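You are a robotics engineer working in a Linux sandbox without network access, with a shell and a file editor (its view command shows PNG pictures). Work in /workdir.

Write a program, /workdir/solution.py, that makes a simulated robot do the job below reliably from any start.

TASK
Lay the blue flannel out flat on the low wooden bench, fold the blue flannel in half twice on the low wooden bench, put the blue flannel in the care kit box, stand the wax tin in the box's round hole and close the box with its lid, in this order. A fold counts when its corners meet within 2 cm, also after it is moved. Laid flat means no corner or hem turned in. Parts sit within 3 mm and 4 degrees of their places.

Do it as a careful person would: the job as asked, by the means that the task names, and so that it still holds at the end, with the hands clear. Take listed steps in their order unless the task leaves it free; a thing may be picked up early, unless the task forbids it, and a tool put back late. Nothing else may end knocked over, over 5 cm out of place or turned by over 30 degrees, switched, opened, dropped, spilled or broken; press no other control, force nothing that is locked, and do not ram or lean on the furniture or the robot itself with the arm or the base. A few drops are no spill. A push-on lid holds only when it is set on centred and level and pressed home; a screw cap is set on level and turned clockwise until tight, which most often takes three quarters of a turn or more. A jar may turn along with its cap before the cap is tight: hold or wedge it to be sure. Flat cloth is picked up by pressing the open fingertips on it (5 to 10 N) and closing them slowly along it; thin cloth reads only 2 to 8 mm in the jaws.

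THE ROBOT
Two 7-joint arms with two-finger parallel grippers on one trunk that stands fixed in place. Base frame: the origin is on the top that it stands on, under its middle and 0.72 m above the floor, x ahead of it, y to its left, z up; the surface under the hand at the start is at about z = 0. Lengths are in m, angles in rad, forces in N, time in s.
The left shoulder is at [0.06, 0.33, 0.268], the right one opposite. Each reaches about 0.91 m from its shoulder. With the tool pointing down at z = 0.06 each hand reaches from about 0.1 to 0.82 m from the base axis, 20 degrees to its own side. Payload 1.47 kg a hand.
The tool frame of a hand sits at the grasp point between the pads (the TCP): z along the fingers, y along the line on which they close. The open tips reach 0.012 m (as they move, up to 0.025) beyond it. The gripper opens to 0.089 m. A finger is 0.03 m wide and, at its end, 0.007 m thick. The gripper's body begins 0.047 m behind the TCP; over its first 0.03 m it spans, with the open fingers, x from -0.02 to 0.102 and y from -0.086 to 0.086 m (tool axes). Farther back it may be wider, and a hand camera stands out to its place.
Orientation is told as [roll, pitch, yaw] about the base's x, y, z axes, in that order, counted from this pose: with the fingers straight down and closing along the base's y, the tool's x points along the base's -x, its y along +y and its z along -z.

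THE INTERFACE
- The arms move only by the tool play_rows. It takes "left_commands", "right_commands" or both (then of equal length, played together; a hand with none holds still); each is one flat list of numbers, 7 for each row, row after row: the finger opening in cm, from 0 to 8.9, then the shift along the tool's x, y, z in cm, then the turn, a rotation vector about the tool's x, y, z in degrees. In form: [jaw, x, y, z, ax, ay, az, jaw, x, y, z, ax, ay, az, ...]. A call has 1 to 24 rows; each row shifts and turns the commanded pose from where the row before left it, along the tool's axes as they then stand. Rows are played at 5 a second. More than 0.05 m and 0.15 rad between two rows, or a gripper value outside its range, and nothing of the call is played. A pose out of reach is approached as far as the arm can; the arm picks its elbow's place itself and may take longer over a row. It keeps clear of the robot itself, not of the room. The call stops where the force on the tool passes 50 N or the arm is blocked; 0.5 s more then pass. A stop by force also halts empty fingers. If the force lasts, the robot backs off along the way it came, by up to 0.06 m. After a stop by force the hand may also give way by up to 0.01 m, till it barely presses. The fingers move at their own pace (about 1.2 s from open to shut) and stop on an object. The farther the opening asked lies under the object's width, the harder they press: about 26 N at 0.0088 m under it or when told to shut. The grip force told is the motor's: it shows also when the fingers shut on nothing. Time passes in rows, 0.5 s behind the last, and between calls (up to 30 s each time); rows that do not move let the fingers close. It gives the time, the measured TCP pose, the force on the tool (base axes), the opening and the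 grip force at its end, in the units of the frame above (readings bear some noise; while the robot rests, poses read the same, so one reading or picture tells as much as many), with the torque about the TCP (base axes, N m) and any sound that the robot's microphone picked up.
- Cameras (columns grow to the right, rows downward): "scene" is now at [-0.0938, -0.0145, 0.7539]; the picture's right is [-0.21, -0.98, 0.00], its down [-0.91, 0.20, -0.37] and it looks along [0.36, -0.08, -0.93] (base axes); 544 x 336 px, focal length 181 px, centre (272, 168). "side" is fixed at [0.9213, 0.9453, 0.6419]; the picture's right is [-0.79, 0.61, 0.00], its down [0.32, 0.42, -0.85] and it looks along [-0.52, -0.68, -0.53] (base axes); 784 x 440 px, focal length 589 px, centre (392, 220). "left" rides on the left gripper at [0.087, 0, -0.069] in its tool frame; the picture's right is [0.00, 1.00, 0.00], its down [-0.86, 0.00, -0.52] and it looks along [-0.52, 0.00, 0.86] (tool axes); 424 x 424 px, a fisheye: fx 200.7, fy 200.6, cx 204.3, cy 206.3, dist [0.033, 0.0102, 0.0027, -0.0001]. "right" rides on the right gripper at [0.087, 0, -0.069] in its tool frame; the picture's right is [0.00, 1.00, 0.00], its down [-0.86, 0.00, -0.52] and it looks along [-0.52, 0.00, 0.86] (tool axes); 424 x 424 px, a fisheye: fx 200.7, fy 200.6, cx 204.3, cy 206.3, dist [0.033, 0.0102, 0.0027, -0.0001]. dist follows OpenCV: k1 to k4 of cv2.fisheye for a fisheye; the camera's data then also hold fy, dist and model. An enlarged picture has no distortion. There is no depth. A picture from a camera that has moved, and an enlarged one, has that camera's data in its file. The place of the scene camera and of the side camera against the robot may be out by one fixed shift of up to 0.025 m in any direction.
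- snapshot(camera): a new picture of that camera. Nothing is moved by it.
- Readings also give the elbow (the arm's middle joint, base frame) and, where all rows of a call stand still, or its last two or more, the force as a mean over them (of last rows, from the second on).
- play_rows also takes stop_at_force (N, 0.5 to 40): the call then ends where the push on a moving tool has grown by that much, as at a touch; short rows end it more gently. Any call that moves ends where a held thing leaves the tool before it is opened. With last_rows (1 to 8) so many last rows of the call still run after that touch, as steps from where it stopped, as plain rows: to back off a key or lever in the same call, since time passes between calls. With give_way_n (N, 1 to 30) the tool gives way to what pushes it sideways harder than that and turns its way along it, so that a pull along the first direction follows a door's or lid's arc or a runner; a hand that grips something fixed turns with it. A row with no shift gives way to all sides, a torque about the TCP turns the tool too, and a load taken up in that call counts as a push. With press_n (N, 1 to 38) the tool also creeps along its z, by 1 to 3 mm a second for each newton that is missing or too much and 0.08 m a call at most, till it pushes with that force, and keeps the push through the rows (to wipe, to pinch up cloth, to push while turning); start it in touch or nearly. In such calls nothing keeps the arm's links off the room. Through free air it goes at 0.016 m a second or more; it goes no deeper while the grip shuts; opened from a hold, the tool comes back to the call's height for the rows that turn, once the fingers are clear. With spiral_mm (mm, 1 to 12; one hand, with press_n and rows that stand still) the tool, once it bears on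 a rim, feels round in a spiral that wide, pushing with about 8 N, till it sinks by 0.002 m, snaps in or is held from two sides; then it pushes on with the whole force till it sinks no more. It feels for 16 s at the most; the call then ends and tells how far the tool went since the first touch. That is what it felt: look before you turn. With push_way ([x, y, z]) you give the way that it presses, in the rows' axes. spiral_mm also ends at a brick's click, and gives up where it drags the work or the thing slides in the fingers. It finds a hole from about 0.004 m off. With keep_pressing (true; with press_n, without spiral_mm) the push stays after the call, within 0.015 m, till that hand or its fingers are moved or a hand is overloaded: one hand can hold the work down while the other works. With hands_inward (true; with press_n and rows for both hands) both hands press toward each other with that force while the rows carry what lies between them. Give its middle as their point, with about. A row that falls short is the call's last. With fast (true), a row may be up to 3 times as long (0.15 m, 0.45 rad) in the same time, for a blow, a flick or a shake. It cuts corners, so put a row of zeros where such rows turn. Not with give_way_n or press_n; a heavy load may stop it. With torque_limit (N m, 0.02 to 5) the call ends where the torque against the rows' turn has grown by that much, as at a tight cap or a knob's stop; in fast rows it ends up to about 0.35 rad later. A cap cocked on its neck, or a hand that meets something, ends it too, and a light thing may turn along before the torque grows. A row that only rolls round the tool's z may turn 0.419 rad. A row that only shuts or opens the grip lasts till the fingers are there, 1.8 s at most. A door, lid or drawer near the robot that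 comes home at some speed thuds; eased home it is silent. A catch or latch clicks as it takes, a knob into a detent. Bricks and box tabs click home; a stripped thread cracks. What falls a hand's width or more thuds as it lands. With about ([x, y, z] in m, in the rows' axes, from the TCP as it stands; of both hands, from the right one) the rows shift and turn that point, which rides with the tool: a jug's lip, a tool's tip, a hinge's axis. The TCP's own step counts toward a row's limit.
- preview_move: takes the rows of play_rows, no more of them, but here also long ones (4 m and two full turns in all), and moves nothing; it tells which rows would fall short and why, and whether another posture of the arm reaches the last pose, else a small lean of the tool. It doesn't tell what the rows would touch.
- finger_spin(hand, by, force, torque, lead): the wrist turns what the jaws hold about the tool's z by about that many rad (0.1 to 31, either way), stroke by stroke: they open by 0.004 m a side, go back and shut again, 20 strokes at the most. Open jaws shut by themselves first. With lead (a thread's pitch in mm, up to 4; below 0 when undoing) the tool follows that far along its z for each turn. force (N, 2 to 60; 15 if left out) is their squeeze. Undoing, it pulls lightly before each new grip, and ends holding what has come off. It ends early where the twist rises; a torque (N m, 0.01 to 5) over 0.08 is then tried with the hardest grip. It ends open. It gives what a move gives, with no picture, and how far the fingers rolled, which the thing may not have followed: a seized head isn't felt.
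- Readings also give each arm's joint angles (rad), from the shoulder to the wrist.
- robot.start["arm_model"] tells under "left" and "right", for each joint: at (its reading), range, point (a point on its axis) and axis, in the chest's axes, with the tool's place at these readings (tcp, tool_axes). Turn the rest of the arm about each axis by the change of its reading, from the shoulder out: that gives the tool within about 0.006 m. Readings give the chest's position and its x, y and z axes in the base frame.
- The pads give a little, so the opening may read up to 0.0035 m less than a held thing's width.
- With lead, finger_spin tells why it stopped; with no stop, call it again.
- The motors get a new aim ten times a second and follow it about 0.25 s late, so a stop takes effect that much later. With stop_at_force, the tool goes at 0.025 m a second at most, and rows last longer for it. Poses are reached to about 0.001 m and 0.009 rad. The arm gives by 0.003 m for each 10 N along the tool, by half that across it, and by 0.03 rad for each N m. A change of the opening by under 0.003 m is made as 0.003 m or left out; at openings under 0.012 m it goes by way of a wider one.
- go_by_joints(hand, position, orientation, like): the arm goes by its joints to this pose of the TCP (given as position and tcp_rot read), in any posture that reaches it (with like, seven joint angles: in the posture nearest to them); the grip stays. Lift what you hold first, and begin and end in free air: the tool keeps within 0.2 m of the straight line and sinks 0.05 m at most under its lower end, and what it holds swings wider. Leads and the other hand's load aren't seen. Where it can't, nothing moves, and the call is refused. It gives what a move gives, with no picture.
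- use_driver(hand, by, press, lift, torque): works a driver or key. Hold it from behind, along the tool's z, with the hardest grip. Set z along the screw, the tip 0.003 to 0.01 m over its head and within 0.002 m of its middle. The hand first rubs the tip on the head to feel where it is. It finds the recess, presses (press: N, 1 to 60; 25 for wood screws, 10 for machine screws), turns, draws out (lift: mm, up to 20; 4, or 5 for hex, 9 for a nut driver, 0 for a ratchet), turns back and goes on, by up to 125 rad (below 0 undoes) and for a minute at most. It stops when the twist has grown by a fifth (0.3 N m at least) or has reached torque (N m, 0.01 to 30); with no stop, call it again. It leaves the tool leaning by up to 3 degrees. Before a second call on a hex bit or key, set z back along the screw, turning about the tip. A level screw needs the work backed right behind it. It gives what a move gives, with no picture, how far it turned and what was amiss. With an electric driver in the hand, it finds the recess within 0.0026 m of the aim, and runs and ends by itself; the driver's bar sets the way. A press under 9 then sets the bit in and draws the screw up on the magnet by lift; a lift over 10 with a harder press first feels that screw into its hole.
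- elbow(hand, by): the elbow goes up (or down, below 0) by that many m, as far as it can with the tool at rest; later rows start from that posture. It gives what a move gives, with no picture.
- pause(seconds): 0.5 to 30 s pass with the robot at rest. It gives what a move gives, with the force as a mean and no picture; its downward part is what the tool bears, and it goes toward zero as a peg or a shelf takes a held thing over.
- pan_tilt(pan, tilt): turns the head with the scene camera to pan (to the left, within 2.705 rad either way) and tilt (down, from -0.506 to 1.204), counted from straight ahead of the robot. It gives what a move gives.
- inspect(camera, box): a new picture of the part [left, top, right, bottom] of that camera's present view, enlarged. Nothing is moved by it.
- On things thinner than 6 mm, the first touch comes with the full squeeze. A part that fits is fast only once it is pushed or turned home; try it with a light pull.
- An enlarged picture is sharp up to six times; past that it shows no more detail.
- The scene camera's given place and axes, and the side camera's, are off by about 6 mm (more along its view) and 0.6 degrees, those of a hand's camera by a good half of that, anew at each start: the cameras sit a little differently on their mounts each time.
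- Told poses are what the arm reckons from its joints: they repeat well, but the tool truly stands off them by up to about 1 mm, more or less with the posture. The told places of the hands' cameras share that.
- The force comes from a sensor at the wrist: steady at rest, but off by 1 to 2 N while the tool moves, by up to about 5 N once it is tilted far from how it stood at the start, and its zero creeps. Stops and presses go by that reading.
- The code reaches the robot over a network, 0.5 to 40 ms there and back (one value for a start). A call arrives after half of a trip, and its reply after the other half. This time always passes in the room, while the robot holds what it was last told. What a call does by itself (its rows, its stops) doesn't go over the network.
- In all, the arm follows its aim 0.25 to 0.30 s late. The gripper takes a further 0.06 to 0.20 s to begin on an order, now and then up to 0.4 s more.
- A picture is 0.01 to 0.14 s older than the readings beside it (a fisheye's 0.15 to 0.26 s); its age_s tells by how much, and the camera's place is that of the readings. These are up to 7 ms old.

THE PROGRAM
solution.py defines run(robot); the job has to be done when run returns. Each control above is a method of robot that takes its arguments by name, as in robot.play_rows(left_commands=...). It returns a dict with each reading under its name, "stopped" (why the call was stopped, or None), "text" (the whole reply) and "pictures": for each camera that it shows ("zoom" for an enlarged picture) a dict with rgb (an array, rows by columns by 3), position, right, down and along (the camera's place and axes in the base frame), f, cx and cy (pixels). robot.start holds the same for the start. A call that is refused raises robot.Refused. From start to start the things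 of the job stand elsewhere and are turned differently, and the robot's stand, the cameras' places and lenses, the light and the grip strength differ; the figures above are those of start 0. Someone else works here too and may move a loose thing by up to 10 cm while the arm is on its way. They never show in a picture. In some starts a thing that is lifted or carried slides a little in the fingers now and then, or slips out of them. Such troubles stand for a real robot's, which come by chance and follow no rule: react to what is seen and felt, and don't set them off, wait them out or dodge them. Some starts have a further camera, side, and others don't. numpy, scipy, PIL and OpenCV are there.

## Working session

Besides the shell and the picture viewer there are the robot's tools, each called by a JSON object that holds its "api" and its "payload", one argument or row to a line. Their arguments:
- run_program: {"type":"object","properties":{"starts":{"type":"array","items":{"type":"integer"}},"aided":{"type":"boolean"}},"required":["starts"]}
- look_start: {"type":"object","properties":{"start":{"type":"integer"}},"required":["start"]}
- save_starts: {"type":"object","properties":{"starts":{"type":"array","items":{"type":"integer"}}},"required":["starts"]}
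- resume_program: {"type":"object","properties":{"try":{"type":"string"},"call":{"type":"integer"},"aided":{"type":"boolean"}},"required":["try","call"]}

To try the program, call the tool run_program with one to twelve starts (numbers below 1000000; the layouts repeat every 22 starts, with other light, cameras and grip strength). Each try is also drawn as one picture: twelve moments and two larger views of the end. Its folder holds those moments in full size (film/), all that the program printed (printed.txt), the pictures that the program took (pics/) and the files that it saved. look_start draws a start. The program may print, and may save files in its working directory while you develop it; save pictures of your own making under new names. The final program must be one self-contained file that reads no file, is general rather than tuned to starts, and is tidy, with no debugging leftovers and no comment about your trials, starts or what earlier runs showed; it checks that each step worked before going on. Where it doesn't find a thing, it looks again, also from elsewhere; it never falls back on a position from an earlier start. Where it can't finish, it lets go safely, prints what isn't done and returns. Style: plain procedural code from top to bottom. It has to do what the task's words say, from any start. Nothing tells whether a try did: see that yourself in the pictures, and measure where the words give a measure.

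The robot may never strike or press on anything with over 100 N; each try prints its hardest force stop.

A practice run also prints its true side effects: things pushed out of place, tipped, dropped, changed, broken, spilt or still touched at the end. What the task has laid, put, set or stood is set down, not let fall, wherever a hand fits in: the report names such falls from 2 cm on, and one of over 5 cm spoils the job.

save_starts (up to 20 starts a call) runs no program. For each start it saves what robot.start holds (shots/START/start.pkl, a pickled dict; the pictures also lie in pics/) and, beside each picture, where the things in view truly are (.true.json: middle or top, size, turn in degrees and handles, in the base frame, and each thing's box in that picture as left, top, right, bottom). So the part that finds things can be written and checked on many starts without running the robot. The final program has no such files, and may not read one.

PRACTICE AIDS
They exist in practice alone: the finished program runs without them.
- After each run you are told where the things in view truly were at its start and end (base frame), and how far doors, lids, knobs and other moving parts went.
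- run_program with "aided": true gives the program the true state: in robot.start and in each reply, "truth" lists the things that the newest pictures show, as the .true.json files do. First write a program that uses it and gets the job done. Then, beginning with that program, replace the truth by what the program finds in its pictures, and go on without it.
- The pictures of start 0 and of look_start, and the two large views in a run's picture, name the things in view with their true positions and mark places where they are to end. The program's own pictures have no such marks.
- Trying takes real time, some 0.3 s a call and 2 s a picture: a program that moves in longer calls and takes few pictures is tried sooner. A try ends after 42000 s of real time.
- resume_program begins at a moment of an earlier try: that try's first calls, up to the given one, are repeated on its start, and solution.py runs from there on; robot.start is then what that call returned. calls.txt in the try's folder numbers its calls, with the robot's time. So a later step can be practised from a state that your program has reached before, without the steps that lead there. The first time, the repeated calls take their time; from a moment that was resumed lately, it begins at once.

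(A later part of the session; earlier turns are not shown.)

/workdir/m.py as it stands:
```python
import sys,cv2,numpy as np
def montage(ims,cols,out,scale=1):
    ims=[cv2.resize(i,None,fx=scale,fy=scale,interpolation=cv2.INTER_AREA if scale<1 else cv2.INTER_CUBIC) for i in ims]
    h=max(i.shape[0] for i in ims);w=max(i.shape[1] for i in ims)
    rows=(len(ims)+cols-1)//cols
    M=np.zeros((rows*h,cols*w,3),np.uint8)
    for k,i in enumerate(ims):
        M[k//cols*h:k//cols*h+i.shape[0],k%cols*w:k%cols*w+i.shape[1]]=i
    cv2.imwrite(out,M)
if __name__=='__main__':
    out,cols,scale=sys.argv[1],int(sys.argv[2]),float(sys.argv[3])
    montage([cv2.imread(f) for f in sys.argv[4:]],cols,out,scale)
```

```bash
cd /workdir && cat g2.py f2err.py dev.py; python3 f2err.py 037 038 039 040 043 2>&1 | cut -c1-220; ls runs | tr '\n' ' ' | cut -c1-3000
```

```text
"""g2.py NNN... : second-fold gathers: where the layers' hems lay relative to the hem hand"""
exec(open('/workdir/dev.py').read())
import re,ast
for r in sys.argv[1:]:
 for d in sorted(glob.glob(f'runs/{r}_start*'),key=lambda d:int(d.split('start')[1])):
    oc=None; tw=[]; ev=events(d); n=0
    for l in open(d+'/log.txt'):
        m=re.search(r'seen (\w+) true (\[\[.*\]\])',l)
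        if m: oc=np.array(ast.literal_eval(m[2])) if m[1]=='1' else None; n=0
        if 'twist' in l: tw.append([float(x) for x in re.findall(r'float64\(([-\d.e]+)\)',l)])
        m=re.match(r'\[ *([\d.]+) +\d+\] gathered (\w+) \[([^\]]*)\] F (\[.*?\]) w ([\d.]+) ([\d.]+)',l)
        if m and oc is not None:
            p=np.array(m[3].split(),float)
            if m[2]=='left': pl,wl,Fl=p,float(m[5]),m[4]; continue
            ac=unit(pl[:2]-p[:2]); t=float(m[1]); e=[e for e in ev if e['tag']=='gathered' and abs(e['clock']-t)<.5][0]; o2=np.array(etruth(e,'blue flannel')['own_corners'])
            lat=(oc[:,:2]-pl[:2])@ac*1000; s0=cross(ac,oc[:,:2]-pl[:2])*1000; s1=cross(ac,o2[:,:2]-pl[:2])*1000
            print(d[5:8],d[14:].rjust(2),'#%d'%n,'w %4.1f/%4.1f'%(wl*1000,float(m[5])*1000),'lat',lat.round().astype(int),'s0',s0.round().astype(int),'s1',s1.round().astype(int),'z %.1f'%(pl[2]*1000),'lean %.3f %.3f'%(toward_of(pl)@ac,cross(ac,toward_of(pl))),'tw %.2f %.2f'%(tw[-2][0],tw[-1][0]),Fl); n+=1
# signed corner places after second folds: f2err.py NNN...
exec(open('/workdir/dev.py').read())
import re,ast
for r in sys.argv[1:]:
 for d in sorted(glob.glob(f'runs/{r}_start*'),key=lambda d:int(d.split('start')[1])):
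    prev=None; way=None; V=''
    for l in open(d+'/log.txt'):
        if "'bias2'" in l: V=re.search(r"'bias2': [\d.]+",l)[0]
        m=re.search(r'landing \[.*\] way (-?\d+)',l)
        if m: way=heading(np.radians(float(m[1])))
        if 'shape' in l: shape=l.split('shape')[1].strip()
        m=re.search(r'(seen \w+|fold landed|box landed|scoop lifted) true (\[\[.*\]\])',l)
        if not m: continue
        oc=np.array(ast.literal_eval(m[2]))
        if np.linalg.norm(oc[:,None]-oc[None],axis=-1).max()<.07 and way is not None:
            q=oc[:,:2]-oc[:,:2].mean(0)
            w=way if oc[:,0].mean()<.55 else heading(np.pi/4)
            print(d[5:],V[9:],l[1:7],m[1][:11].ljust(11),' '.join('%d:(%3.0f %3.0f z%2.0f)'%(k,-1000*q[k]@w,1000*q[k]@left_of(w),1000*oc[k,2]) for k in range(4)),'max %.0f'%(1000*np.linalg.norm(oc[:,None]-oc[None],axis=-1).max()), shape[-32:] if 'seen' in m[1] else '')
import glob,json,sys,pickle,os,time
from m import montage
for _f in ('head','vis','clothvis','motion','rigid','plan'):
    if os.path.exists(f'/workdir/src/{_f}.py'): exec(open(f'/workdir/src/{_f}.py').read())
np.set_printoptions(precision=4,suppress=True,linewidth=170)
def log(*a): print(*a)
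def loadpic(f,camera=None):
    p=json.load(open(f.replace('.png','.json')))
    for k in('position','right','down','along'):p[k]=np.array(p[k])
    p['rgb']=cv2.imread(f)[...,::-1].copy()
    p['camera']=camera or f.split('_')[-1][:-4]
    return p
def load(i):
    s=pickle.load(open(f'/workdir/shots/{i}/start.pkl','rb'));th={}
    for f in glob.glob(f'/workdir/shots/{i}/pics/*.true.json'):
        for t in json.load(open(f))['things']: th[t['name']]=t
    for k,p in s['pictures'].items(): p['camera']=k
    return s,th
def events(d):
    ev=pickle.load(open(glob.glob(d+'/**/events.pkl',recursive=True)[0],'rb'))
    fs=[f for f in sorted(glob.glob(d+'/pics/*.png')) if not os.path.basename(f).startswith('000_')]
    fs=fs[-len(ev):] if len(fs)>len(ev) else fs
    for e,f in zip(ev,fs): e['file']=f
    return ev
def evpic(e):
    MOUNT.update(e['mount']); return loadpic(e['file'],e['camera'])
def etruth(e,name):
    for t in e['truth'] or []:
        if t['name']==name: return t
def disp(im): return np.ascontiguousarray(np.clip(im,0,255).astype(np.uint8)[::-1,::-1,::-1])
def dpx(c,half,P,cell=0.001): return (int(round((c[1]+half-P[1])/cell-.5)),int(round((c[0]+half-P[0])/cell-.5)))
def label(im,t):
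    im=np.ascontiguousarray(im); cv2.putText(im,t,(3,16),0,.55,(0,0,0),3); cv2.putText(im,t,(3,16),0,.55,(255,255,255),1); return im
037_start3 0.005  365.8 fold landed 0:(  2  -4 z 6) 1:( 13   1 z 3) 2:(  7   8 z 1) 3:(-22  -5 z23) max 40 
037_start3 0.005  376.5 seen None   0:(  1  -3 z 6) 1:( 13   1 z 3) 2:(  7   8 z 1) 3:(-21  -6 z23) max 40 656] rect 0.160 0.167 gap 0.0063
037_start4 0.002  203.7 fold landed 0:( 14  -5 z 1) 1:( -2   1 z 5) 2:(-12   6 z 4) 3:( -0  -1 z 9) max 28 
037_start4 0.002  214.1 seen 2      0:( 14  -5 z 1) 1:( -2   1 z 5) 2:(-12   6 z 4) 3:(  0  -1 z 8) max 28 629] rect 0.158 0.162 gap 0.0083
037_start4 0.002  229.2 scoop lifte 0:( 14  -6 z 3) 1:( -2   0 z 6) 2:(-10   6 z 4) 3:( -3   0 z 8) max 27 
037_start4 0.002  234.6 box landed  0:( 11  -6 z 9) 1:(  2   5 z12) 2:( -3   8 z11) 3:(-10  -7 z13) max 22 
037_start4 0.002  240.6 seen 2      0:( 11  -6 z 9) 1:(  1   4 z12) 2:( -3   7 z11) 3:( -9  -5 z13) max 21 606] rect 0.155 0.159 gap 0.0101
037_start5 0.005  246.8 fold landed 0:( -3  -3 z 6) 1:(  9   4 z 4) 2:( -1   9 z 4) 3:( -5  -9 z11) max 20 
037_start5 0.005  256.7 seen 2      0:( -3  -3 z 6) 1:(  9   4 z 5) 2:( -1   9 z 4) 3:( -5  -9 z11) max 19 583] rect 0.156 0.161 gap 0.0106
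037_start5 0.005  273.3 scoop lifte 0:( -6  -3 z 6) 1:(  9   5 z 5) 2:(  4   7 z 3) 3:( -7  -9 z11) max 23 
037_start5 0.005  278.1 box landed  0:(-12  -1 z10) 1:( 11   4 z11) 2:( 11   4 z 7) 3:(-10  -8 z15) max 26 
037_start5 0.005  284.8 seen 2      0:(-11  -0 z11) 1:( 10   3 z11) 2:( 10   5 z 7) 3:( -9  -8 z15) max 25 624] rect 0.155 0.162 gap 0.0043
037_start7 0.005  244.9 fold landed 0:(  2  -7 z 4) 1:(  8   1 z 3) 2:(  3   6 z 1) 3:(-13   0 z 7) max 21 
037_start7 0.005  254.3 seen 2      0:(  3  -7 z 5) 1:(  7   1 z 3) 2:(  3   6 z 1) 3:(-12   0 z 7) max 20 601] rect 0.157 0.161 gap 0.0066
037_start7 0.005  268.1 scoop lifte 0:( -2  -5 z 4) 1:( 12   1 z 3) 2:(  9   6 z 1) 3:(-20  -2 z 7) max 33 
037_start7 0.005  273.4 box landed  0:( -7  -4 z 9) 1:( 16  -0 z 8) 2:( 14   5 z 6) 3:(-23  -1 z13) max 39 
037_start7 0.005  281.1 seen None   0:( -8  -4 z 9) 1:( 16   0 z 8) 2:( 14   4 z 6) 3:(-22  -1 z12) max 38 657] rect 0.153 0.166 gap 0.0035
037_start10 0.002  343.1 fold landed 0:( 12  -6 z 1) 1:( -3   1 z 2) 2:( -9   7 z 2) 3:( -0  -2 z 7) max 26 
037_start10 0.002  352.2 seen 2      0:( 13  -6 z 1) 1:( -3   1 z 2) 2:( -9   7 z 2) 3:( -0  -2 z 7) max 26 632] rect 0.158 0.162 gap 0.0110
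037_start10 0.002  369.3 scoop lifte 0:( 14  -6 z 1) 1:( -2   1 z 3) 2:( -8   8 z 3) 3:( -3  -3 z 7) max 26 
037_start10 0.002  374.6 box landed  0:( 10  -4 z10) 1:( -2   2 z 8) 2:( -2   5 z 6) 3:( -6  -3 z13) max 17 
037_start10 0.002  380.7 seen 2      0:( 10  -4 z10) 1:( -2   2 z 8) 2:( -2   5 z 6) 3:( -6  -3 z12) max 16 624] rect 0.151 0.160 gap 0.0075
037_start11 0.005  276.7 fold landed 0:(  2  -1 z 6) 1:( 10  -6 z 5) 2:(  6   2 z 3) 3:(-18   5 z 6) max 30 
037_start11 0.005  287.4 seen 2      0:(  2  -1 z 6) 1:(  9  -7 z 5) 2:(  6   3 z 3) 3:(-17   6 z 6) max 29 614] rect 0.156 0.160 gap 0.0052
037_start11 0.005  301.1 scoop lifte 0:( -3   1 z 5) 1:( 15  -7 z 6) 2:( 11   1 z 3) 3:(-23   5 z 7) max 40 
037_start11 0.005  306.3 box landed  0:( -8   2 z10) 1:( 17  -8 z14) 2:( 16   1 z10) 3:(-25   5 z12) max 44 
037_start11 0.005  312.6 seen 2      0:( -8   2 z10) 1:( 18  -8 z13) 2:( 16   1 z10) 3:(-26   4 z12) max 45 614] rect 0.155 0.162 gap 0.0026
038_start4 0.0  282.4 fold landed 0:( -2   7 z 2) 1:( 14 -15 z 2) 2:(-11   4 z 1) 3:( -1   4 z 5) max 31 
038_start4 0.0  292.8 seen 2      0:( -1   7 z 1) 1:( 13 -16 z 2) 2:(-11   4 z 1) 3:( -2   5 z 5) max 31 518] rect 0.157 0.164 gap 0.0119
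038_start4 0.0  316.9 scoop lifte 0:( -5   7 z 2) 1:( 17 -15 z 2) 2:( -8   3 z 1) 3:( -4   5 z 5) max 31 
038_start4 0.0  322.1 box landed  0:( -8   4 z 8) 1:( 17  -9 z 8) 2:( -4   6 z 6) 3:( -6  -1 z12) max 28 
038_start4 0.0  328.5 seen 2      0:( -7   5 z 8) 1:( 17 -10 z 8) 2:( -4   5 z 6) 3:( -5  -0 z12) max 28 632] rect 0.152 0.164 gap 0.0085
038_start12 0.0  250.4 fold landed 0:( 13 -10 z 1) 1:( -3  -2 z 2) 2:(-10   7 z 1) 3:( -0   4 z 2) max 28 
038_start12 0.0  260.5 seen None   0:( 13 -10 z 1) 1:( -2  -1 z 3) 2:(-10   7 z 1) 3:( -1   3 z 4) max 28 587] rect 0.160 0.165 gap 0.0158
038_start13 0.0  255.7 fold landed 0:(  4  -1 z 3) 1:(  2  -1 z 1) 2:( -9   6 z 1) 3:(  2  -3 z 7) max 15 
038_start13 0.0  267.4 seen 2      0:(  4  -0 z 3) 1:(  2  -2 z 1) 2:( -8   5 z 1) 3:(  2  -4 z 7) max 15 554] rect 0.155 0.156 gap 0.0076
038_start13 0.0  289.9 scoop lifte 0:(  5  -2 z 3) 1:(  3  -2 z 2) 2:( -7   5 z 1) 3:( -1  -2 z 7) max 14 
038_start13 0.0  295.0 box landed  0:(  9  -3 z 7) 1:(  6   0 z 7) 2:( -8   5 z 6) 3:( -7  -3 z13) max 18 
038_start13 0.0  301.6 seen 2      0:(  8  -3 z 7) 1:(  6  -1 z 7) 2:( -8   6 z 6) 3:( -6  -3 z13) max 18 603] rect 0.151 0.161 gap 0.0071
038_start14 0.0  288.8 fold landed 0:( -2   2 z 3) 1:( 14  -8 z 2) 2:( -8   9 z 2) 3:( -3  -3 z 7) max 28 
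038_start14 0.0  299.1 seen None   0:( -2   2 z 3) 1:( 13  -8 z 2) 2:( -8   9 z 2) 3:( -3  -3 z 8) max 28 672] rect 0.162 0.167 gap 0.0130
038_start18 0.0  239.6 fold landed 0:( 19 -23 z 1) 1:(-10  16 z11) 2:(-13  22 z 6) 3:(  4 -15 z 8) max 55 
038_start18 0.0  249.2 seen None   0:( 19 -23 z 1) 1:(-10  16 z11) 2:(-13  22 z 6) 3:(  4 -15 z 8) max 56 894] rect 0.163 0.189 gap 0.0036
038_start18 0.0  296.3 seen None   0:( 19 -22 z 1) 1:( -9  16 z11) 2:(-13  21 z 6) 3:(  3 -15 z 5) max 54 847] rect 0.161 0.186 gap 0.0016
038_start18 0.0  360.4 seen None   0:( 11 -33 z 3) 1:(  0  26 z10) 2:( -2  32 z 5) 3:(-10 -26 z 6) max 66 031] rect 0.168 0.203 gap 0.0014
038_start19 0.0  264.0 fold landed 0:(  6   2 z 3) 1:(  5  -3 z 1) 2:( -6   5 z 2) 3:( -4  -5 z19) max 20 
038_start19 0.0  273.8 seen 2      0:(  6   2 z 3) 1:(  5  -2 z 1) 2:( -7   5 z 2) 3:( -4  -4 z19) max 20 559] rect 0.156 0.157 gap 0.0055
038_start19 0.0  297.1 scoop lifte 0:(  6   1 z 3) 1:(  4  -2 z 2) 2:( -6   6 z 2) 3:( -4  -4 z19) max 20 
038_start19 0.0  302.1 box landed  0:(  3   1 z10) 1:(  2  -0 z 8) 2:(  1   5 z 7) 3:( -6  -7 z24) max 22 
038_start19 0.0  308.4 seen 2      0:(  3   1 z 9) 1:(  2  -1 z 8) 2:(  0   6 z 7) 3:( -6  -6 z24) max 22 505] rect 0.152 0.154 gap 0.0050
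038_start20 0.0  446.4 fold landed 0:(  5  -3 z 8) 1:( -3  -4 z 9) 2:( -5  -2 z 3) 3:(  4   9 z 7) max 16 
038_start20 0.0  461.4 seen 2      0:(  5  -3 z 8) 1:( -3  -4 z 9) 2:( -5  -2 z 3) 3:(  4   9 z 7) max 16 568] rect 0.155 0.158 gap 0.0019
038_start20 0.0  479.1 scoop lifte 0:(  7  -3 z10) 1:(-12  -5 z 6) 2:( -2  -3 z 4) 3:(  7  11 z 9) max 25 
038_start20 0.0  485.4 box landed  0:(  6  -1 z20) 1:(-14  -1 z13) 2:(  1  -4 z 9) 3:(  8   6 z14) max 23 
038_start21 0.0  487.3 fold landed 0:(  1   3 z 2) 1:(  2  -3 z 1) 2:( -7   0 z 1) 3:(  4  -0 z 2) max 11 
039_start2 0.0  336.2 fold landed 0:(  4   2 z 3) 1:(  2  -4 z 2) 2:( -6  -1 z 1) 3:(  1   3 z 7) max 10 
039_start2 0.0  345.9 seen 2      0:(  4   2 z 3) 1:(  1  -4 z 2) 2:( -7  -0 z 1) 3:(  2   2 z 7) max 11 566] rect 0.156 0.158 gap 0.0021
039_start2 0.0  359.9 scoop lifte 0:(  6   1 z 3) 1:(  3  -4 z 2) 2:( -4  -1 z 1) 3:( -5   4 z 6) max 13 
039_start2 0.0  365.1 box landed  0:(  8  -1 z10) 1:(  4  -2 z 8) 2:( -0   1 z 7) 3:(-11   2 z12) max 20 
039_start2 0.0  370.8 seen 2      0:(  7  -1 z10) 1:(  4  -2 z 8) 2:( -0   1 z 7) 3:(-11   3 z11) max 19 556] rect 0.151 0.157 gap 0.0044
039_start3 0.0  311.4 fold landed 0:(  2 -12 z11) 1:(-27   4 z 1) 2:( 11   4 z 1) 3:( 14   3 z 7) max 42 
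039_start3 0.0  323.5 seen None   0:(  1 -12 z12) 1:(-28   4 z 1) 2:( 12   4 z 1) 3:( 15   3 z 8) max 43 585] rect 0.157 0.169 gap 0.0135
039_start6 0.0  290.6 fold landed 0:( 14  -6 z 1) 1:( -1  -1 z 2) 2:(-18   7 z 2) 3:(  5   0 z 5) max 35 
039_start6 0.0  299.7 seen None   0:( 14  -6 z 1) 1:( -1  -2 z 2) 2:(-18   7 z 2) 3:(  5   1 z 5) max 35 646] rect 0.160 0.165 gap 0.0076
039_start9 0.0  255.4 fold landed 0:(  4   1 z 6) 1:(  2  -3 z 4) 2:( -7   4 z 2) 3:(  1  -2 z 9) max 12 
039_start9 0.0  265.0 seen 2      0:(  4   1 z 6) 1:(  2  -3 z 4) 2:( -7   4 z 2) 3:(  1  -1 z 9) max 12 553] rect 0.154 0.156 gap 0.0101
039_start9 0.0  278.3 scoop lifte 0:(  4   1 z 6) 1:(  2  -4 z 4) 2:( -6   5 z 2) 3:( -0  -2 z 9) max 12 
039_start9 0.0  283.4 box landed  0:(  2   1 z11) 1:( -1  -1 z 9) 2:( -2   6 z 7) 3:(  1  -6 z14) max 15 
039_start9 0.0  289.4 seen None   0:(  2   0 z11) 1:( -1  -1 z 9) 2:( -2   6 z 7) 3:(  1  -6 z14) max 14 499] rect 0.150 0.153 gap 0.0135
039_start10 0.0  371.4 fold landed 0:(  3   1 z 2) 1:( -2  -2 z 2) 2:( -4  -0 z 1) 3:(  2   1 z 6) max 8 
039_start10 0.0  382.4 seen 2      0:(  3   2 z 2) 1:( -2  -2 z 2) 2:( -4  -0 z 1) 3:(  2   0 z 7) max 8 54 ] rect 0.152 0.156 gap 0.0033
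039_start10 0.0  397.6 scoop lifte 0:(  6   1 z 2) 1:(  1  -2 z 2) 2:( -2   0 z 1) 3:( -5   1 z10) max 14 
039_start10 0.0  403.0 box landed  0:(  7   1 z 9) 1:(  4  -4 z 8) 2:(  1   2 z 7) 3:(-11   1 z15) max 19 
039_start10 0.0  409.1 seen 2      0:(  8   1 z 9) 1:(  3  -4 z 8) 2:(  1   2 z 7) 3:(-11   1 z15) max 20 547] rect 0.150 0.158 gap 0.0050
039_start13 0.0  238.1 fold landed 0:(  4   2 z 4) 1:(  1  -5 z 2) 2:( -6   4 z 1) 3:(  1  -1 z 9) max 12 
039_start13 0.0  248.7 seen 2      0:(  4   2 z 4) 1:(  1  -5 z 2) 2:( -6   4 z 2) 3:(  1  -1 z 9) max 11 572] rect 0.157 0.158 gap 0.0049
039_start13 0.0  261.7 scoop lifte 0:(  4   1 z 4) 1:(  1  -5 z 2) 2:( -5   4 z 1) 3:(  1  -1 z 8) max 11 
039_start13 0.0  266.6 box landed  0:(  2   2 z 9) 1:(  0  -3 z 8) 2:( -5   4 z 6) 3:(  2  -4 z13) max 13 
039_start13 0.0  272.8 seen 2      0:(  2   2 z 9) 1:(  0  -3 z 8) 2:( -5   4 z 6) 3:(  2  -4 z13) max 13 518] rect 0.152 0.157 gap 0.0072
039_start16 0.0  276.8 fold landed 0:(  4   4 z 5) 1:(  6  -1 z 3) 2:( -4   2 z 2) 3:( -7  -6 z19) max 21 
039_start16 0.0  287.7 seen 2      0:(  4   3 z 5) 1:(  7  -0 z 3) 2:( -4   2 z 2) 3:( -6  -5 z19) max 21 533] rect 0.152 0.156 gap 0.0032
039_start16 0.0  301.4 scoop lifte 0:(  8   2 z 5) 1:( 10  -1 z 3) 2:( -1   1 z 2) 3:(-16  -2 z18) max 30 
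039_start16 0.0  306.6 box landed  0:( 11   1 z11) 1:( 11   1 z 9) 2:(  1   2 z 7) 3:(-22  -4 z23) max 36 
039_start16 0.0  312.5 seen 2      0:( 10   1 z11) 1:( 10   1 z 9) 2:(  1   2 z 7) 3:(-21  -3 z23) max 35 571] rect 0.150 0.158 gap 0.0061
039_start17 0.0  283.3 fold landed 0:( -0  -2 z14) 1:(-11  -4 z 1) 2:( -4  -4 z 1) 3:( 15  11 z 9) max 32 
039_start17 0.0  297.0 seen None   0:( -0  -2 z14) 1:(-11  -4 z 1) 2:( -4  -4 z 1) 3:( 15  11 z 9) max 32 679] rect 0.160 0.170 gap 0.0146
039_start19 0.0  234.4 fold landed 0:(  2   4 z 3) 1:( -0  -5 z 2) 2:( -4   1 z 1) 3:(  2  -0 z 8) max 9 
039_start19 0.0  244.8 seen 2      0:(  3   4 z 3) 1:( -1  -5 z 2) 2:( -4   1 z 1) 3:(  2  -0 z 8) max 10 532] rect 0.152 0.156 gap 0.0038
039_start19 0.0  257.9 scoop lifte 0:(  6   3 z 3) 1:(  2  -6 z 2) 2:( -1   0 z 1) 3:( -6   2 z 8) max 13 
039_start19 0.0  262.9 box landed  0:(  5   2 z 9) 1:(  3  -5 z 8) 2:(  3  -1 z 6) 3:(-11   4 z12) max 18 
039_start19 0.0  268.6 seen 2      0:(  5   2 z 9) 1:(  3  -5 z 8) 2:(  2  -1 z 6) 3:(-10   4 z12) max 17 493] rect 0.152 0.152 gap 0.0055
039_start21 0.0  247.8 fold landed 0:(  3   2 z 1) 1:(  2  -4 z 1) 2:( -6   4 z 1) 3:(  1  -2 z 8) max 12 
039_start21 0.0  257.6 seen 2      0:(  4   2 z 1) 1:(  2  -4 z 1) 2:( -7   4 z 1) 3:(  1  -2 z 8) max 12 538] rect 0.151 0.154 gap 0.0036
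039_start21 0.0  273.2 scoop lifte 0:(  7   1 z 1) 1:(  4  -5 z 1) 2:( -4   3 z 1) 3:( -7   0 z 8) max 16 
039_start21 0.0  278.2 box landed  0:(  7   1 z 8) 1:(  5  -2 z 7) 2:(  0   5 z 7) 3:(-12  -3 z11) max 19 
039_start21 0.0  284.7 seen 2      0:(  6   1 z 8) 1:(  5  -2 z 7) 2:( -0   4 z 6) 3:(-10  -3 z12) max 17 519] rect 0.152 0.153 gap 0.0059
040_start2 0.0  272.6 fold landed 0:(  3   2 z 3) 1:(  2  -6 z 2) 2:( -5   2 z 1) 3:(  1   2 z 7) max 11 
040_start2 0.0  282.2 seen 2      0:(  3   3 z 3) 1:(  2  -6 z 2) 2:( -6   2 z 1) 3:(  1   1 z 7) max 11 547] rect 0.153 0.157 gap 0.0025
040_start2 0.0  296.1 scoop lifte 0:(  6   2 z 3) 1:(  4  -7 z 2) 2:( -4   2 z 1) 3:( -6   3 z 7) max 15 
040_start2 0.0  301.4 box landed  0:(  8   1 z 8) 1:(  5  -5 z 7) 2:( -2   2 z 6) 3:(-11   2 z13) max 20 
040_start2 0.0  307.1 seen 2      0:(  8   1 z 8) 1:(  5  -5 z 7) 2:( -2   2 z 6) 3:(-11   2 z13) max 19 539] rect 0.150 0.156 gap 0.0058
040_start3 0.0  277.1 fold landed 0:(  7  -4 z 9) 1:(-20   8 z 1) 2:(  4  -0 z 1) 3:(  8  -4 z 7) max 31 
040_start3 0.0  286.2 seen 2      0:(  7  -4 z 9) 1:(-20   8 z 1) 2:(  5  -1 z 1) 3:(  8  -3 z 7) max 31 576] rect 0.158 0.158 gap 0.0027
040_start3 0.0  301.0 scoop lifte 0:(  8  -5 z 8) 1:(-20   9 z 1) 2:(  5  -1 z 1) 3:(  8  -4 z 6) max 32 
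040_start3 0.0  306.0 box landed  0:(  1  -3 z15) 1:( -1   5 z 6) 2:( -0   2 z 7) 3:(  1  -3 z13) max 12 
040_start3 0.0  312.6 seen 2      0:(  1  -3 z15) 1:( -1   5 z 6) 2:( -0   2 z 7) 3:(  1  -3 z13) max 12 524] rect 0.156 0.161 gap 0.0053
040_start9 0.0  296.4 fold landed 0:(-15 -22 z 3) 1:(-20 -26 z 1) 2:( 16  20 z 1) 3:( 19  28 z 3) max 67 
040_start9 0.0  305.7 seen None   0:(-14 -22 z 4) 1:(-21 -26 z 1) 2:( 16  20 z 1) 3:( 19  28 z 4) max 67 65 ] rect 0.169 0.187 gap 0.0030
040_start10 0.0  278.4 fold landed 0:(  6   2 z 3) 1:(  1  -2 z 2) 2:( -7  -1 z 1) 3:(  1   1 z 9) max 13 
040_start10 0.0  289.3 seen 2      0:(  5   2 z 3) 1:(  1  -2 z 2) 2:( -7  -1 z 1) 3:(  1   1 z 9) max 13 543] rect 0.154 0.156 gap 0.0022
040_start10 0.0  304.2 scoop lifte 0:(  5   2 z 3) 1:(  1  -2 z 2) 2:( -7  -1 z 1) 3:(  1   2 z 9) max 12 
040_start10 0.0  309.5 box landed  0:(  2   1 z 9) 1:(  0  -1 z 8) 2:( -2   4 z 7) 3:( -1  -3 z16) max 12 
040_start10 0.0  315.4 seen 2      0:(  2   1 z 9) 1:( -0  -1 z 7) 2:( -2   4 z 7) 3:( -0  -3 z15) max 10 491] rect 0.149 0.151 gap 0.0038
040_start15 0.0  381.9 fold landed 0:(  7   4 z 2) 1:(  4  -5 z 2) 2:( -4   2 z 1) 3:( -6  -2 z21) max 23 
040_start15 0.0  391.0 seen 2      0:(  6   4 z 2) 1:(  3  -5 z 2) 2:( -5   2 z 1) 3:( -5  -2 z21) max 23 555] rect 0.154 0.158 gap 0.0020
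040_start15 0.0  407.8 scoop lifte 0:(  7   3 z 2) 1:(  5  -5 z 2) 2:( -3   3 z 1) 3:(-10  -2 z20) max 26 
040_start15 0.0  413.2 box landed  0:(  7   3 z10) 1:(  4  -1 z 9) 2:(  4   5 z 7) 3:(-14  -7 z24) max 27 
040_start15 0.0  419.5 seen 2      0:(  6   3 z10) 1:(  4  -2 z 8) 2:(  3   5 z 7) 3:(-14  -7 z24) max 27 495] rect 0.150 0.151 gap 0.0042
040_start18 0.0  236.2 fold landed 0:(  3   1 z14) 1:(-10  -2 z 1) 2:(  3   1 z 2) 3:(  5  -0 z12) max 19 
040_start18 0.0  246.9 seen 2      0:(  2   1 z13) 1:( -9  -1 z 1) 2:(  2   1 z 2) 3:(  5  -0 z12) max 18 565] rect 0.153 0.156 gap 0.0025
040_start18 0.0  261.2 scoop lifte 0:(  3  -0 z13) 1:(-10  -0 z 1) 2:(  2   1 z 2) 3:(  5  -0 z11) max 17 
040_start18 0.0  266.5 box landed  0:(  1  -1 z18) 1:( -2   2 z 6) 2:(  1   0 z 8) 3:(  1  -1 z16) max 13 
040_start18 0.0  273.3 seen 2      0:(  1  -1 z18) 1:( -2   2 z 6) 2:(  1   0 z 8) 3:(  1  -1 z16) max 13 507] rect 0.150 0.152 gap 0.0030
040_start19 0.0  218.9 fold landed 0:(  4   5 z 2) 1:(  2  -8 z 2) 2:( -6   1 z 2) 3:(  0   2 z 7) max 13 
040_start19 0.0  229.2 seen 2      0:(  4   5 z 2) 1:(  2  -8 z 2) 2:( -6   1 z 2) 3:(  0   2 z 8) max 13 557] rect 0.154 0.158 gap 0.0017
040_start19 0.0  241.8 scoop lifte 0:(  3   4 z 2) 1:(  2  -7 z 2) 2:( -6   1 z 2) 3:(  1   2 z 8) max 12 
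040_start19 0.0  247.0 box landed  0:(  1   3 z 9) 1:(  0  -5 z 8) 2:( -2   4 z 7) 3:(  0  -2 z14) max 10 
040_start19 0.0  253.0 seen 2      0:(  1   2 z 9) 1:(  0  -5 z 7) 2:( -2   4 z 7) 3:(  0  -1 z13) max 9 503] rect 0.151 0.152 gap 0.0049
040_start21 0.0  228.8 fold landed 0:(  3  -2 z13) 1:( -8   1 z 1) 2:(  3   3 z 1) 3:(  3  -2 z10) max 17 
040_start21 0.0  237.7 seen 2      0:(  3  -1 z13) 1:( -9   1 z 1) 2:(  3   3 z 1) 3:(  2  -1 z10) max 17 559] rect 0.155 0.156 gap 0.0035
040_start21 0.0  250.1 scoop lifte 0:(  4  -1 z14) 1:( -9  -0 z 1) 2:(  3   3 z 1) 3:(  3  -1 z10) max 18 
040_start21 0.0  255.4 box landed  0:(  2  -3 z19) 1:( -2   4 z 6) 2:(  0   2 z 8) 3:( -0  -3 z16) max 15 
040_start21 0.0  262.6 seen 2      0:(  2  -3 z19) 1:( -3   4 z 6) 2:(  0   2 z 8) 3:(  0  -3 z16) max 15 506] rect 0.152 0.153 gap 0.0057
043_start4 0.0  309.0 fold landed 0:(  6  -2 z 1) 1:(  2  -1 z 1) 2:(-10   5 z 1) 3:(  1  -2 z11) max 17 
043_start4 0.0  318.1 seen 2      0:(  6  -2 z 1) 1:(  2  -1 z 1) 2:(-10   5 z 1) 3:(  2  -2 z11) max 18 534] rect 0.155 0.155 gap 0.0060
043_start4 0.0  331.4 scoop lifte 0:(  6  -2 z 1) 1:(  2  -1 z 1) 2:(-10   5 z 1) 3:(  1  -2 z10) max 17 
043_start4 0.0  336.6 box landed  0:(  3  -1 z 9) 1:(  0  -1 z 7) 2:( -3   5 z 6) 3:( -1  -4 z16) max 14 
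043_start4 0.0  343.9 seen 2      0:(  3  -1 z 9) 1:(  0  -1 z 7) 2:( -3   5 z 6) 3:(  0  -4 z14) max 12 495] rect 0.150 0.153 gap 0.0069
043_start8 0.0  243.8 fold landed 0:(  8   2 z 1) 1:(  7 -11 z 1) 2:(-12   3 z 1) 3:( -3   5 z 9) max 24 
043_start8 0.0  254.6 seen None   0:(  8   3 z 1) 1:(  7 -11 z 1) 2:(-12   4 z 1) 3:( -3   5 z 9) max 24 621] rect 0.156 0.162 gap 0.0035
043_start10 0.0  439.7 fold landed 0:(  3  -3 z 3) 1:(  3   2 z 1) 2:(-10   3 z 2) 3:(  5  -3 z10) max 18 
043_start10 0.0  449.1 seen 2      0:(  3  -3 z 3) 1:(  3   3 z 1) 2:(-11   3 z 2) 3:(  4  -2 z10) max 18 53 ] rect 0.156 0.156 gap 0.0048
043_start10 0.0  464.1 scoop lifte 0:(  4  -4 z 3) 1:(  5   3 z 2) 2:( -8   3 z 2) 3:( -1  -2 z 9) max 14 
043_start10 0.0  469.6 box landed  0:(  7  -8 z 9) 1:(  5   5 z11) 2:( -3   7 z 9) 3:( -9  -4 z14) max 18 
043_start10 0.0  475.6 seen 2      0:(  7  -8 z 9) 1:(  5   6 z11) 2:( -4   7 z 9) 3:( -8  -5 z14) max 18 536] rect 0.157 0.158 gap 0.0152
043_start13 0.0  232.7 fold landed 0:(  6   2 z 2) 1:(  3  -5 z 2) 2:( -7   0 z 1) 3:( -1   3 z 9) max 13 
043_start13 0.0  242.9 seen 2      0:(  6   2 z 2) 1:(  3  -5 z 2) 2:( -7   0 z 1) 3:( -1   3 z 9) max 13 565] rect 0.155 0.159 gap 0.0023
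043_start13 0.0  256.9 scoop lifte 0:(  5   1 z 3) 1:(  3  -5 z 2) 2:( -6   1 z 1) 3:( -1   2 z 7) max 11 
043_start13 0.0  262.1 box landed  0:(  4   1 z 9) 1:(  1  -4 z 7) 2:( -1   2 z 6) 3:( -4  -0 z16) max 11 
043_start13 0.0  268.2 seen 2      0:(  3   1 z 9) 1:(  1  -3 z 7) 2:( -2   2 z 6) 3:( -2  -1 z14) max 8 482] rect 0.150 0.150 gap 0.0051
043_start15 0.0  328.6 fold landed 0:(  4   3 z 3) 1:(  2  -8 z 2) 2:( -6   1 z 1) 3:(  1   5 z10) max 15 
043_start15 0.0  338.5 seen 2      0:(  4   3 z 3) 1:(  2  -8 z 2) 2:( -6   1 z 1) 3:(  1   5 z10) max 15 561] rect 0.156 0.157 gap 0.0017
043_start15 0.0  353.8 scoop lifte 0:(  6   2 z 3) 1:(  4  -9 z 2) 2:( -3  -0 z 1) 3:( -8   7 z 9) max 22 
043_start15 0.0  359.0 box landed  0:(  6   1 z 9) 1:(  2  -4 z 8) 2:(  2   3 z 6) 3:(-10   1 z14) max 16 
043_start15 0.0  366.7 seen 2      0:(  5   1 z 9) 1:(  2  -4 z 8) 2:(  2   3 z 6) 3:( -9   1 z15) max 16 497] rect 0.151 0.151 gap 0.0051
043_start16 0.0  451.6 fold landed 0:(-13 -21 z 4) 1:(-23 -26 z 1) 2:( 18  25 z 1) 3:( 18  22 z 2) max 65 
043_start16 0.0  461.4 seen None   0:(-13 -21 z 4) 1:(-22 -26 z 1) 2:( 18  25 z 1) 3:( 17  22 z 2) max 65 575] rect 0.165 0.187 gap 0.0042
043_start19 0.0  316.1 fold landed 0:(  6   1 z 3) 1:(  2  -4 z 2) 2:( -7   2 z 1) 3:( -1   1 z11) max 13 
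043_start19 0.0  325.9 seen 2      0:(  6   1 z 3) 1:(  1  -5 z 2) 2:( -7   2 z 1) 3:( -0   1 z11) max 13 565] rect 0.155 0.158 gap 0.0022
043_start19 0.0  338.3 scoop lifte 0:(  6   1 z 3) 1:(  2  -4 z 2) 2:( -7   2 z 1) 3:( -1   1 z10) max 13 
043_start19 0.0  343.5 box landed  0:(  2   1 z10) 1:( -0  -2 z 8) 2:( -0   5 z 6) 3:( -2  -4 z17) max 14 
043_start19 0.0  349.4 seen 2      0:(  2   1 z10) 1:( -1  -2 z 8) 2:( -1   5 z 6) 3:( -0  -4 z16) max 13 518] rect 0.150 0.154 gap 0.0059
043_start20 0.0  440.8 fold landed 0:(  7  -1 z 3) 1:(  6  -2 z 1) 2:( -7   6 z 1) 3:( -6  -3 z13) max 17 
043_start20 0.0  450.9 seen 2      0:(  8  -1 z 3) 1:(  6  -2 z 1) 2:( -7   6 z 1) 3:( -6  -3 z12) max 17 572] rect 0.157 0.159 gap 0.0083
043_start20 0.0  466.9 scoop lifte 0:(  8  -1 z 3) 1:(  7  -1 z 1) 2:( -6   6 z 1) 3:( -8  -3 z12) max 19 
043_start20 0.0  472.1 box landed  0:(  7  -0 z 8) 1:(  5   1 z 7) 2:( -3   6 z 6) 3:( -9  -7 z17) max 20 
043_start20 0.0  478.7 seen 2      0:(  8   0 z 8) 1:(  5   0 z 7) 2:( -4   6 z 6) 3:( -9  -7 z17) max 20 518] rect 0.152 0.154 gap 0.0082
003_start4 004_start1 004_start20 004_start6 004_start9 005_start2 006_start0 006_start1 006_start10 006_start11 006_start12 006_start13 006_start2 006_start3 006_start4 006_start5 006_start7 006_start8 007_start0 007_start1 007_start10 007_start11 007_start12 007_start13 007_start2 007_start3 007_start4 007_start5 007_start7 007_start8 008_start0 008_start14 008_start15 008_start16 008_start17 008_start18 008_start19 008_start20 008_start21 008_start6 008_start7 008_start9 009_start18 010_start18 011_start18 012_start18 013_start18 014_start18 015_start18 016_start18 017_start18 018_start18 019_start18 020_start18 021_start18 022_start18 023_start18 024_start18 025_start18 026_start18 027_start18 028_start0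 028_start1 028_start10 028_start11 028_start2 028_start3 028_start4 028_start5 028_start6 028_start7 028_start8 028_start9 029_start0 029_start1 029_start10 029_start11 029_start2 029_start3 029_start4 029_start5 029_start6 029_start7 029_start8 029_start9 030_start0 031_start4 032_start0 032_start1 032_start10 032_start11 032_start2 032_start3 032_start4 032_start5 032_start6 032_start7 032_start8 032_start9 033_start0 033_start1 033_start10 033_start11 033_start2 033_start3 033_start4 033_start5 033_start6 033_start7 033_start8 033_start9 034_start4 035_start4 036_start4 037_start0 037_start1 037_start10 037_start11 037_start2 037_start3 037_start4 037_start5 037_start6 037_start7 037_start8 037_start9 038_start12 038_start13 038_start14 038_start15 038_start16 038_start17 038_start18 038_start19 038_start20 038_start21 038_start4 038_start5 039_start10 039_start13 039_start15 039_start16 039_start17 039_start18 039_start19 039_start2 039_start21 039_start3 039_start6 039_start9 040_start10 040_start13 040_start15 040_start16 040_start17 040_start18 040_start19 040_start2 040_start21 040_start3 040_start6 040_start9 041_start0 042_start1 043_start10 043_start13 043_start15 043_start16 043_start17 043_start19 043_start20 043_start21 043_start3 043_start4 043_start5 043_start8 
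```

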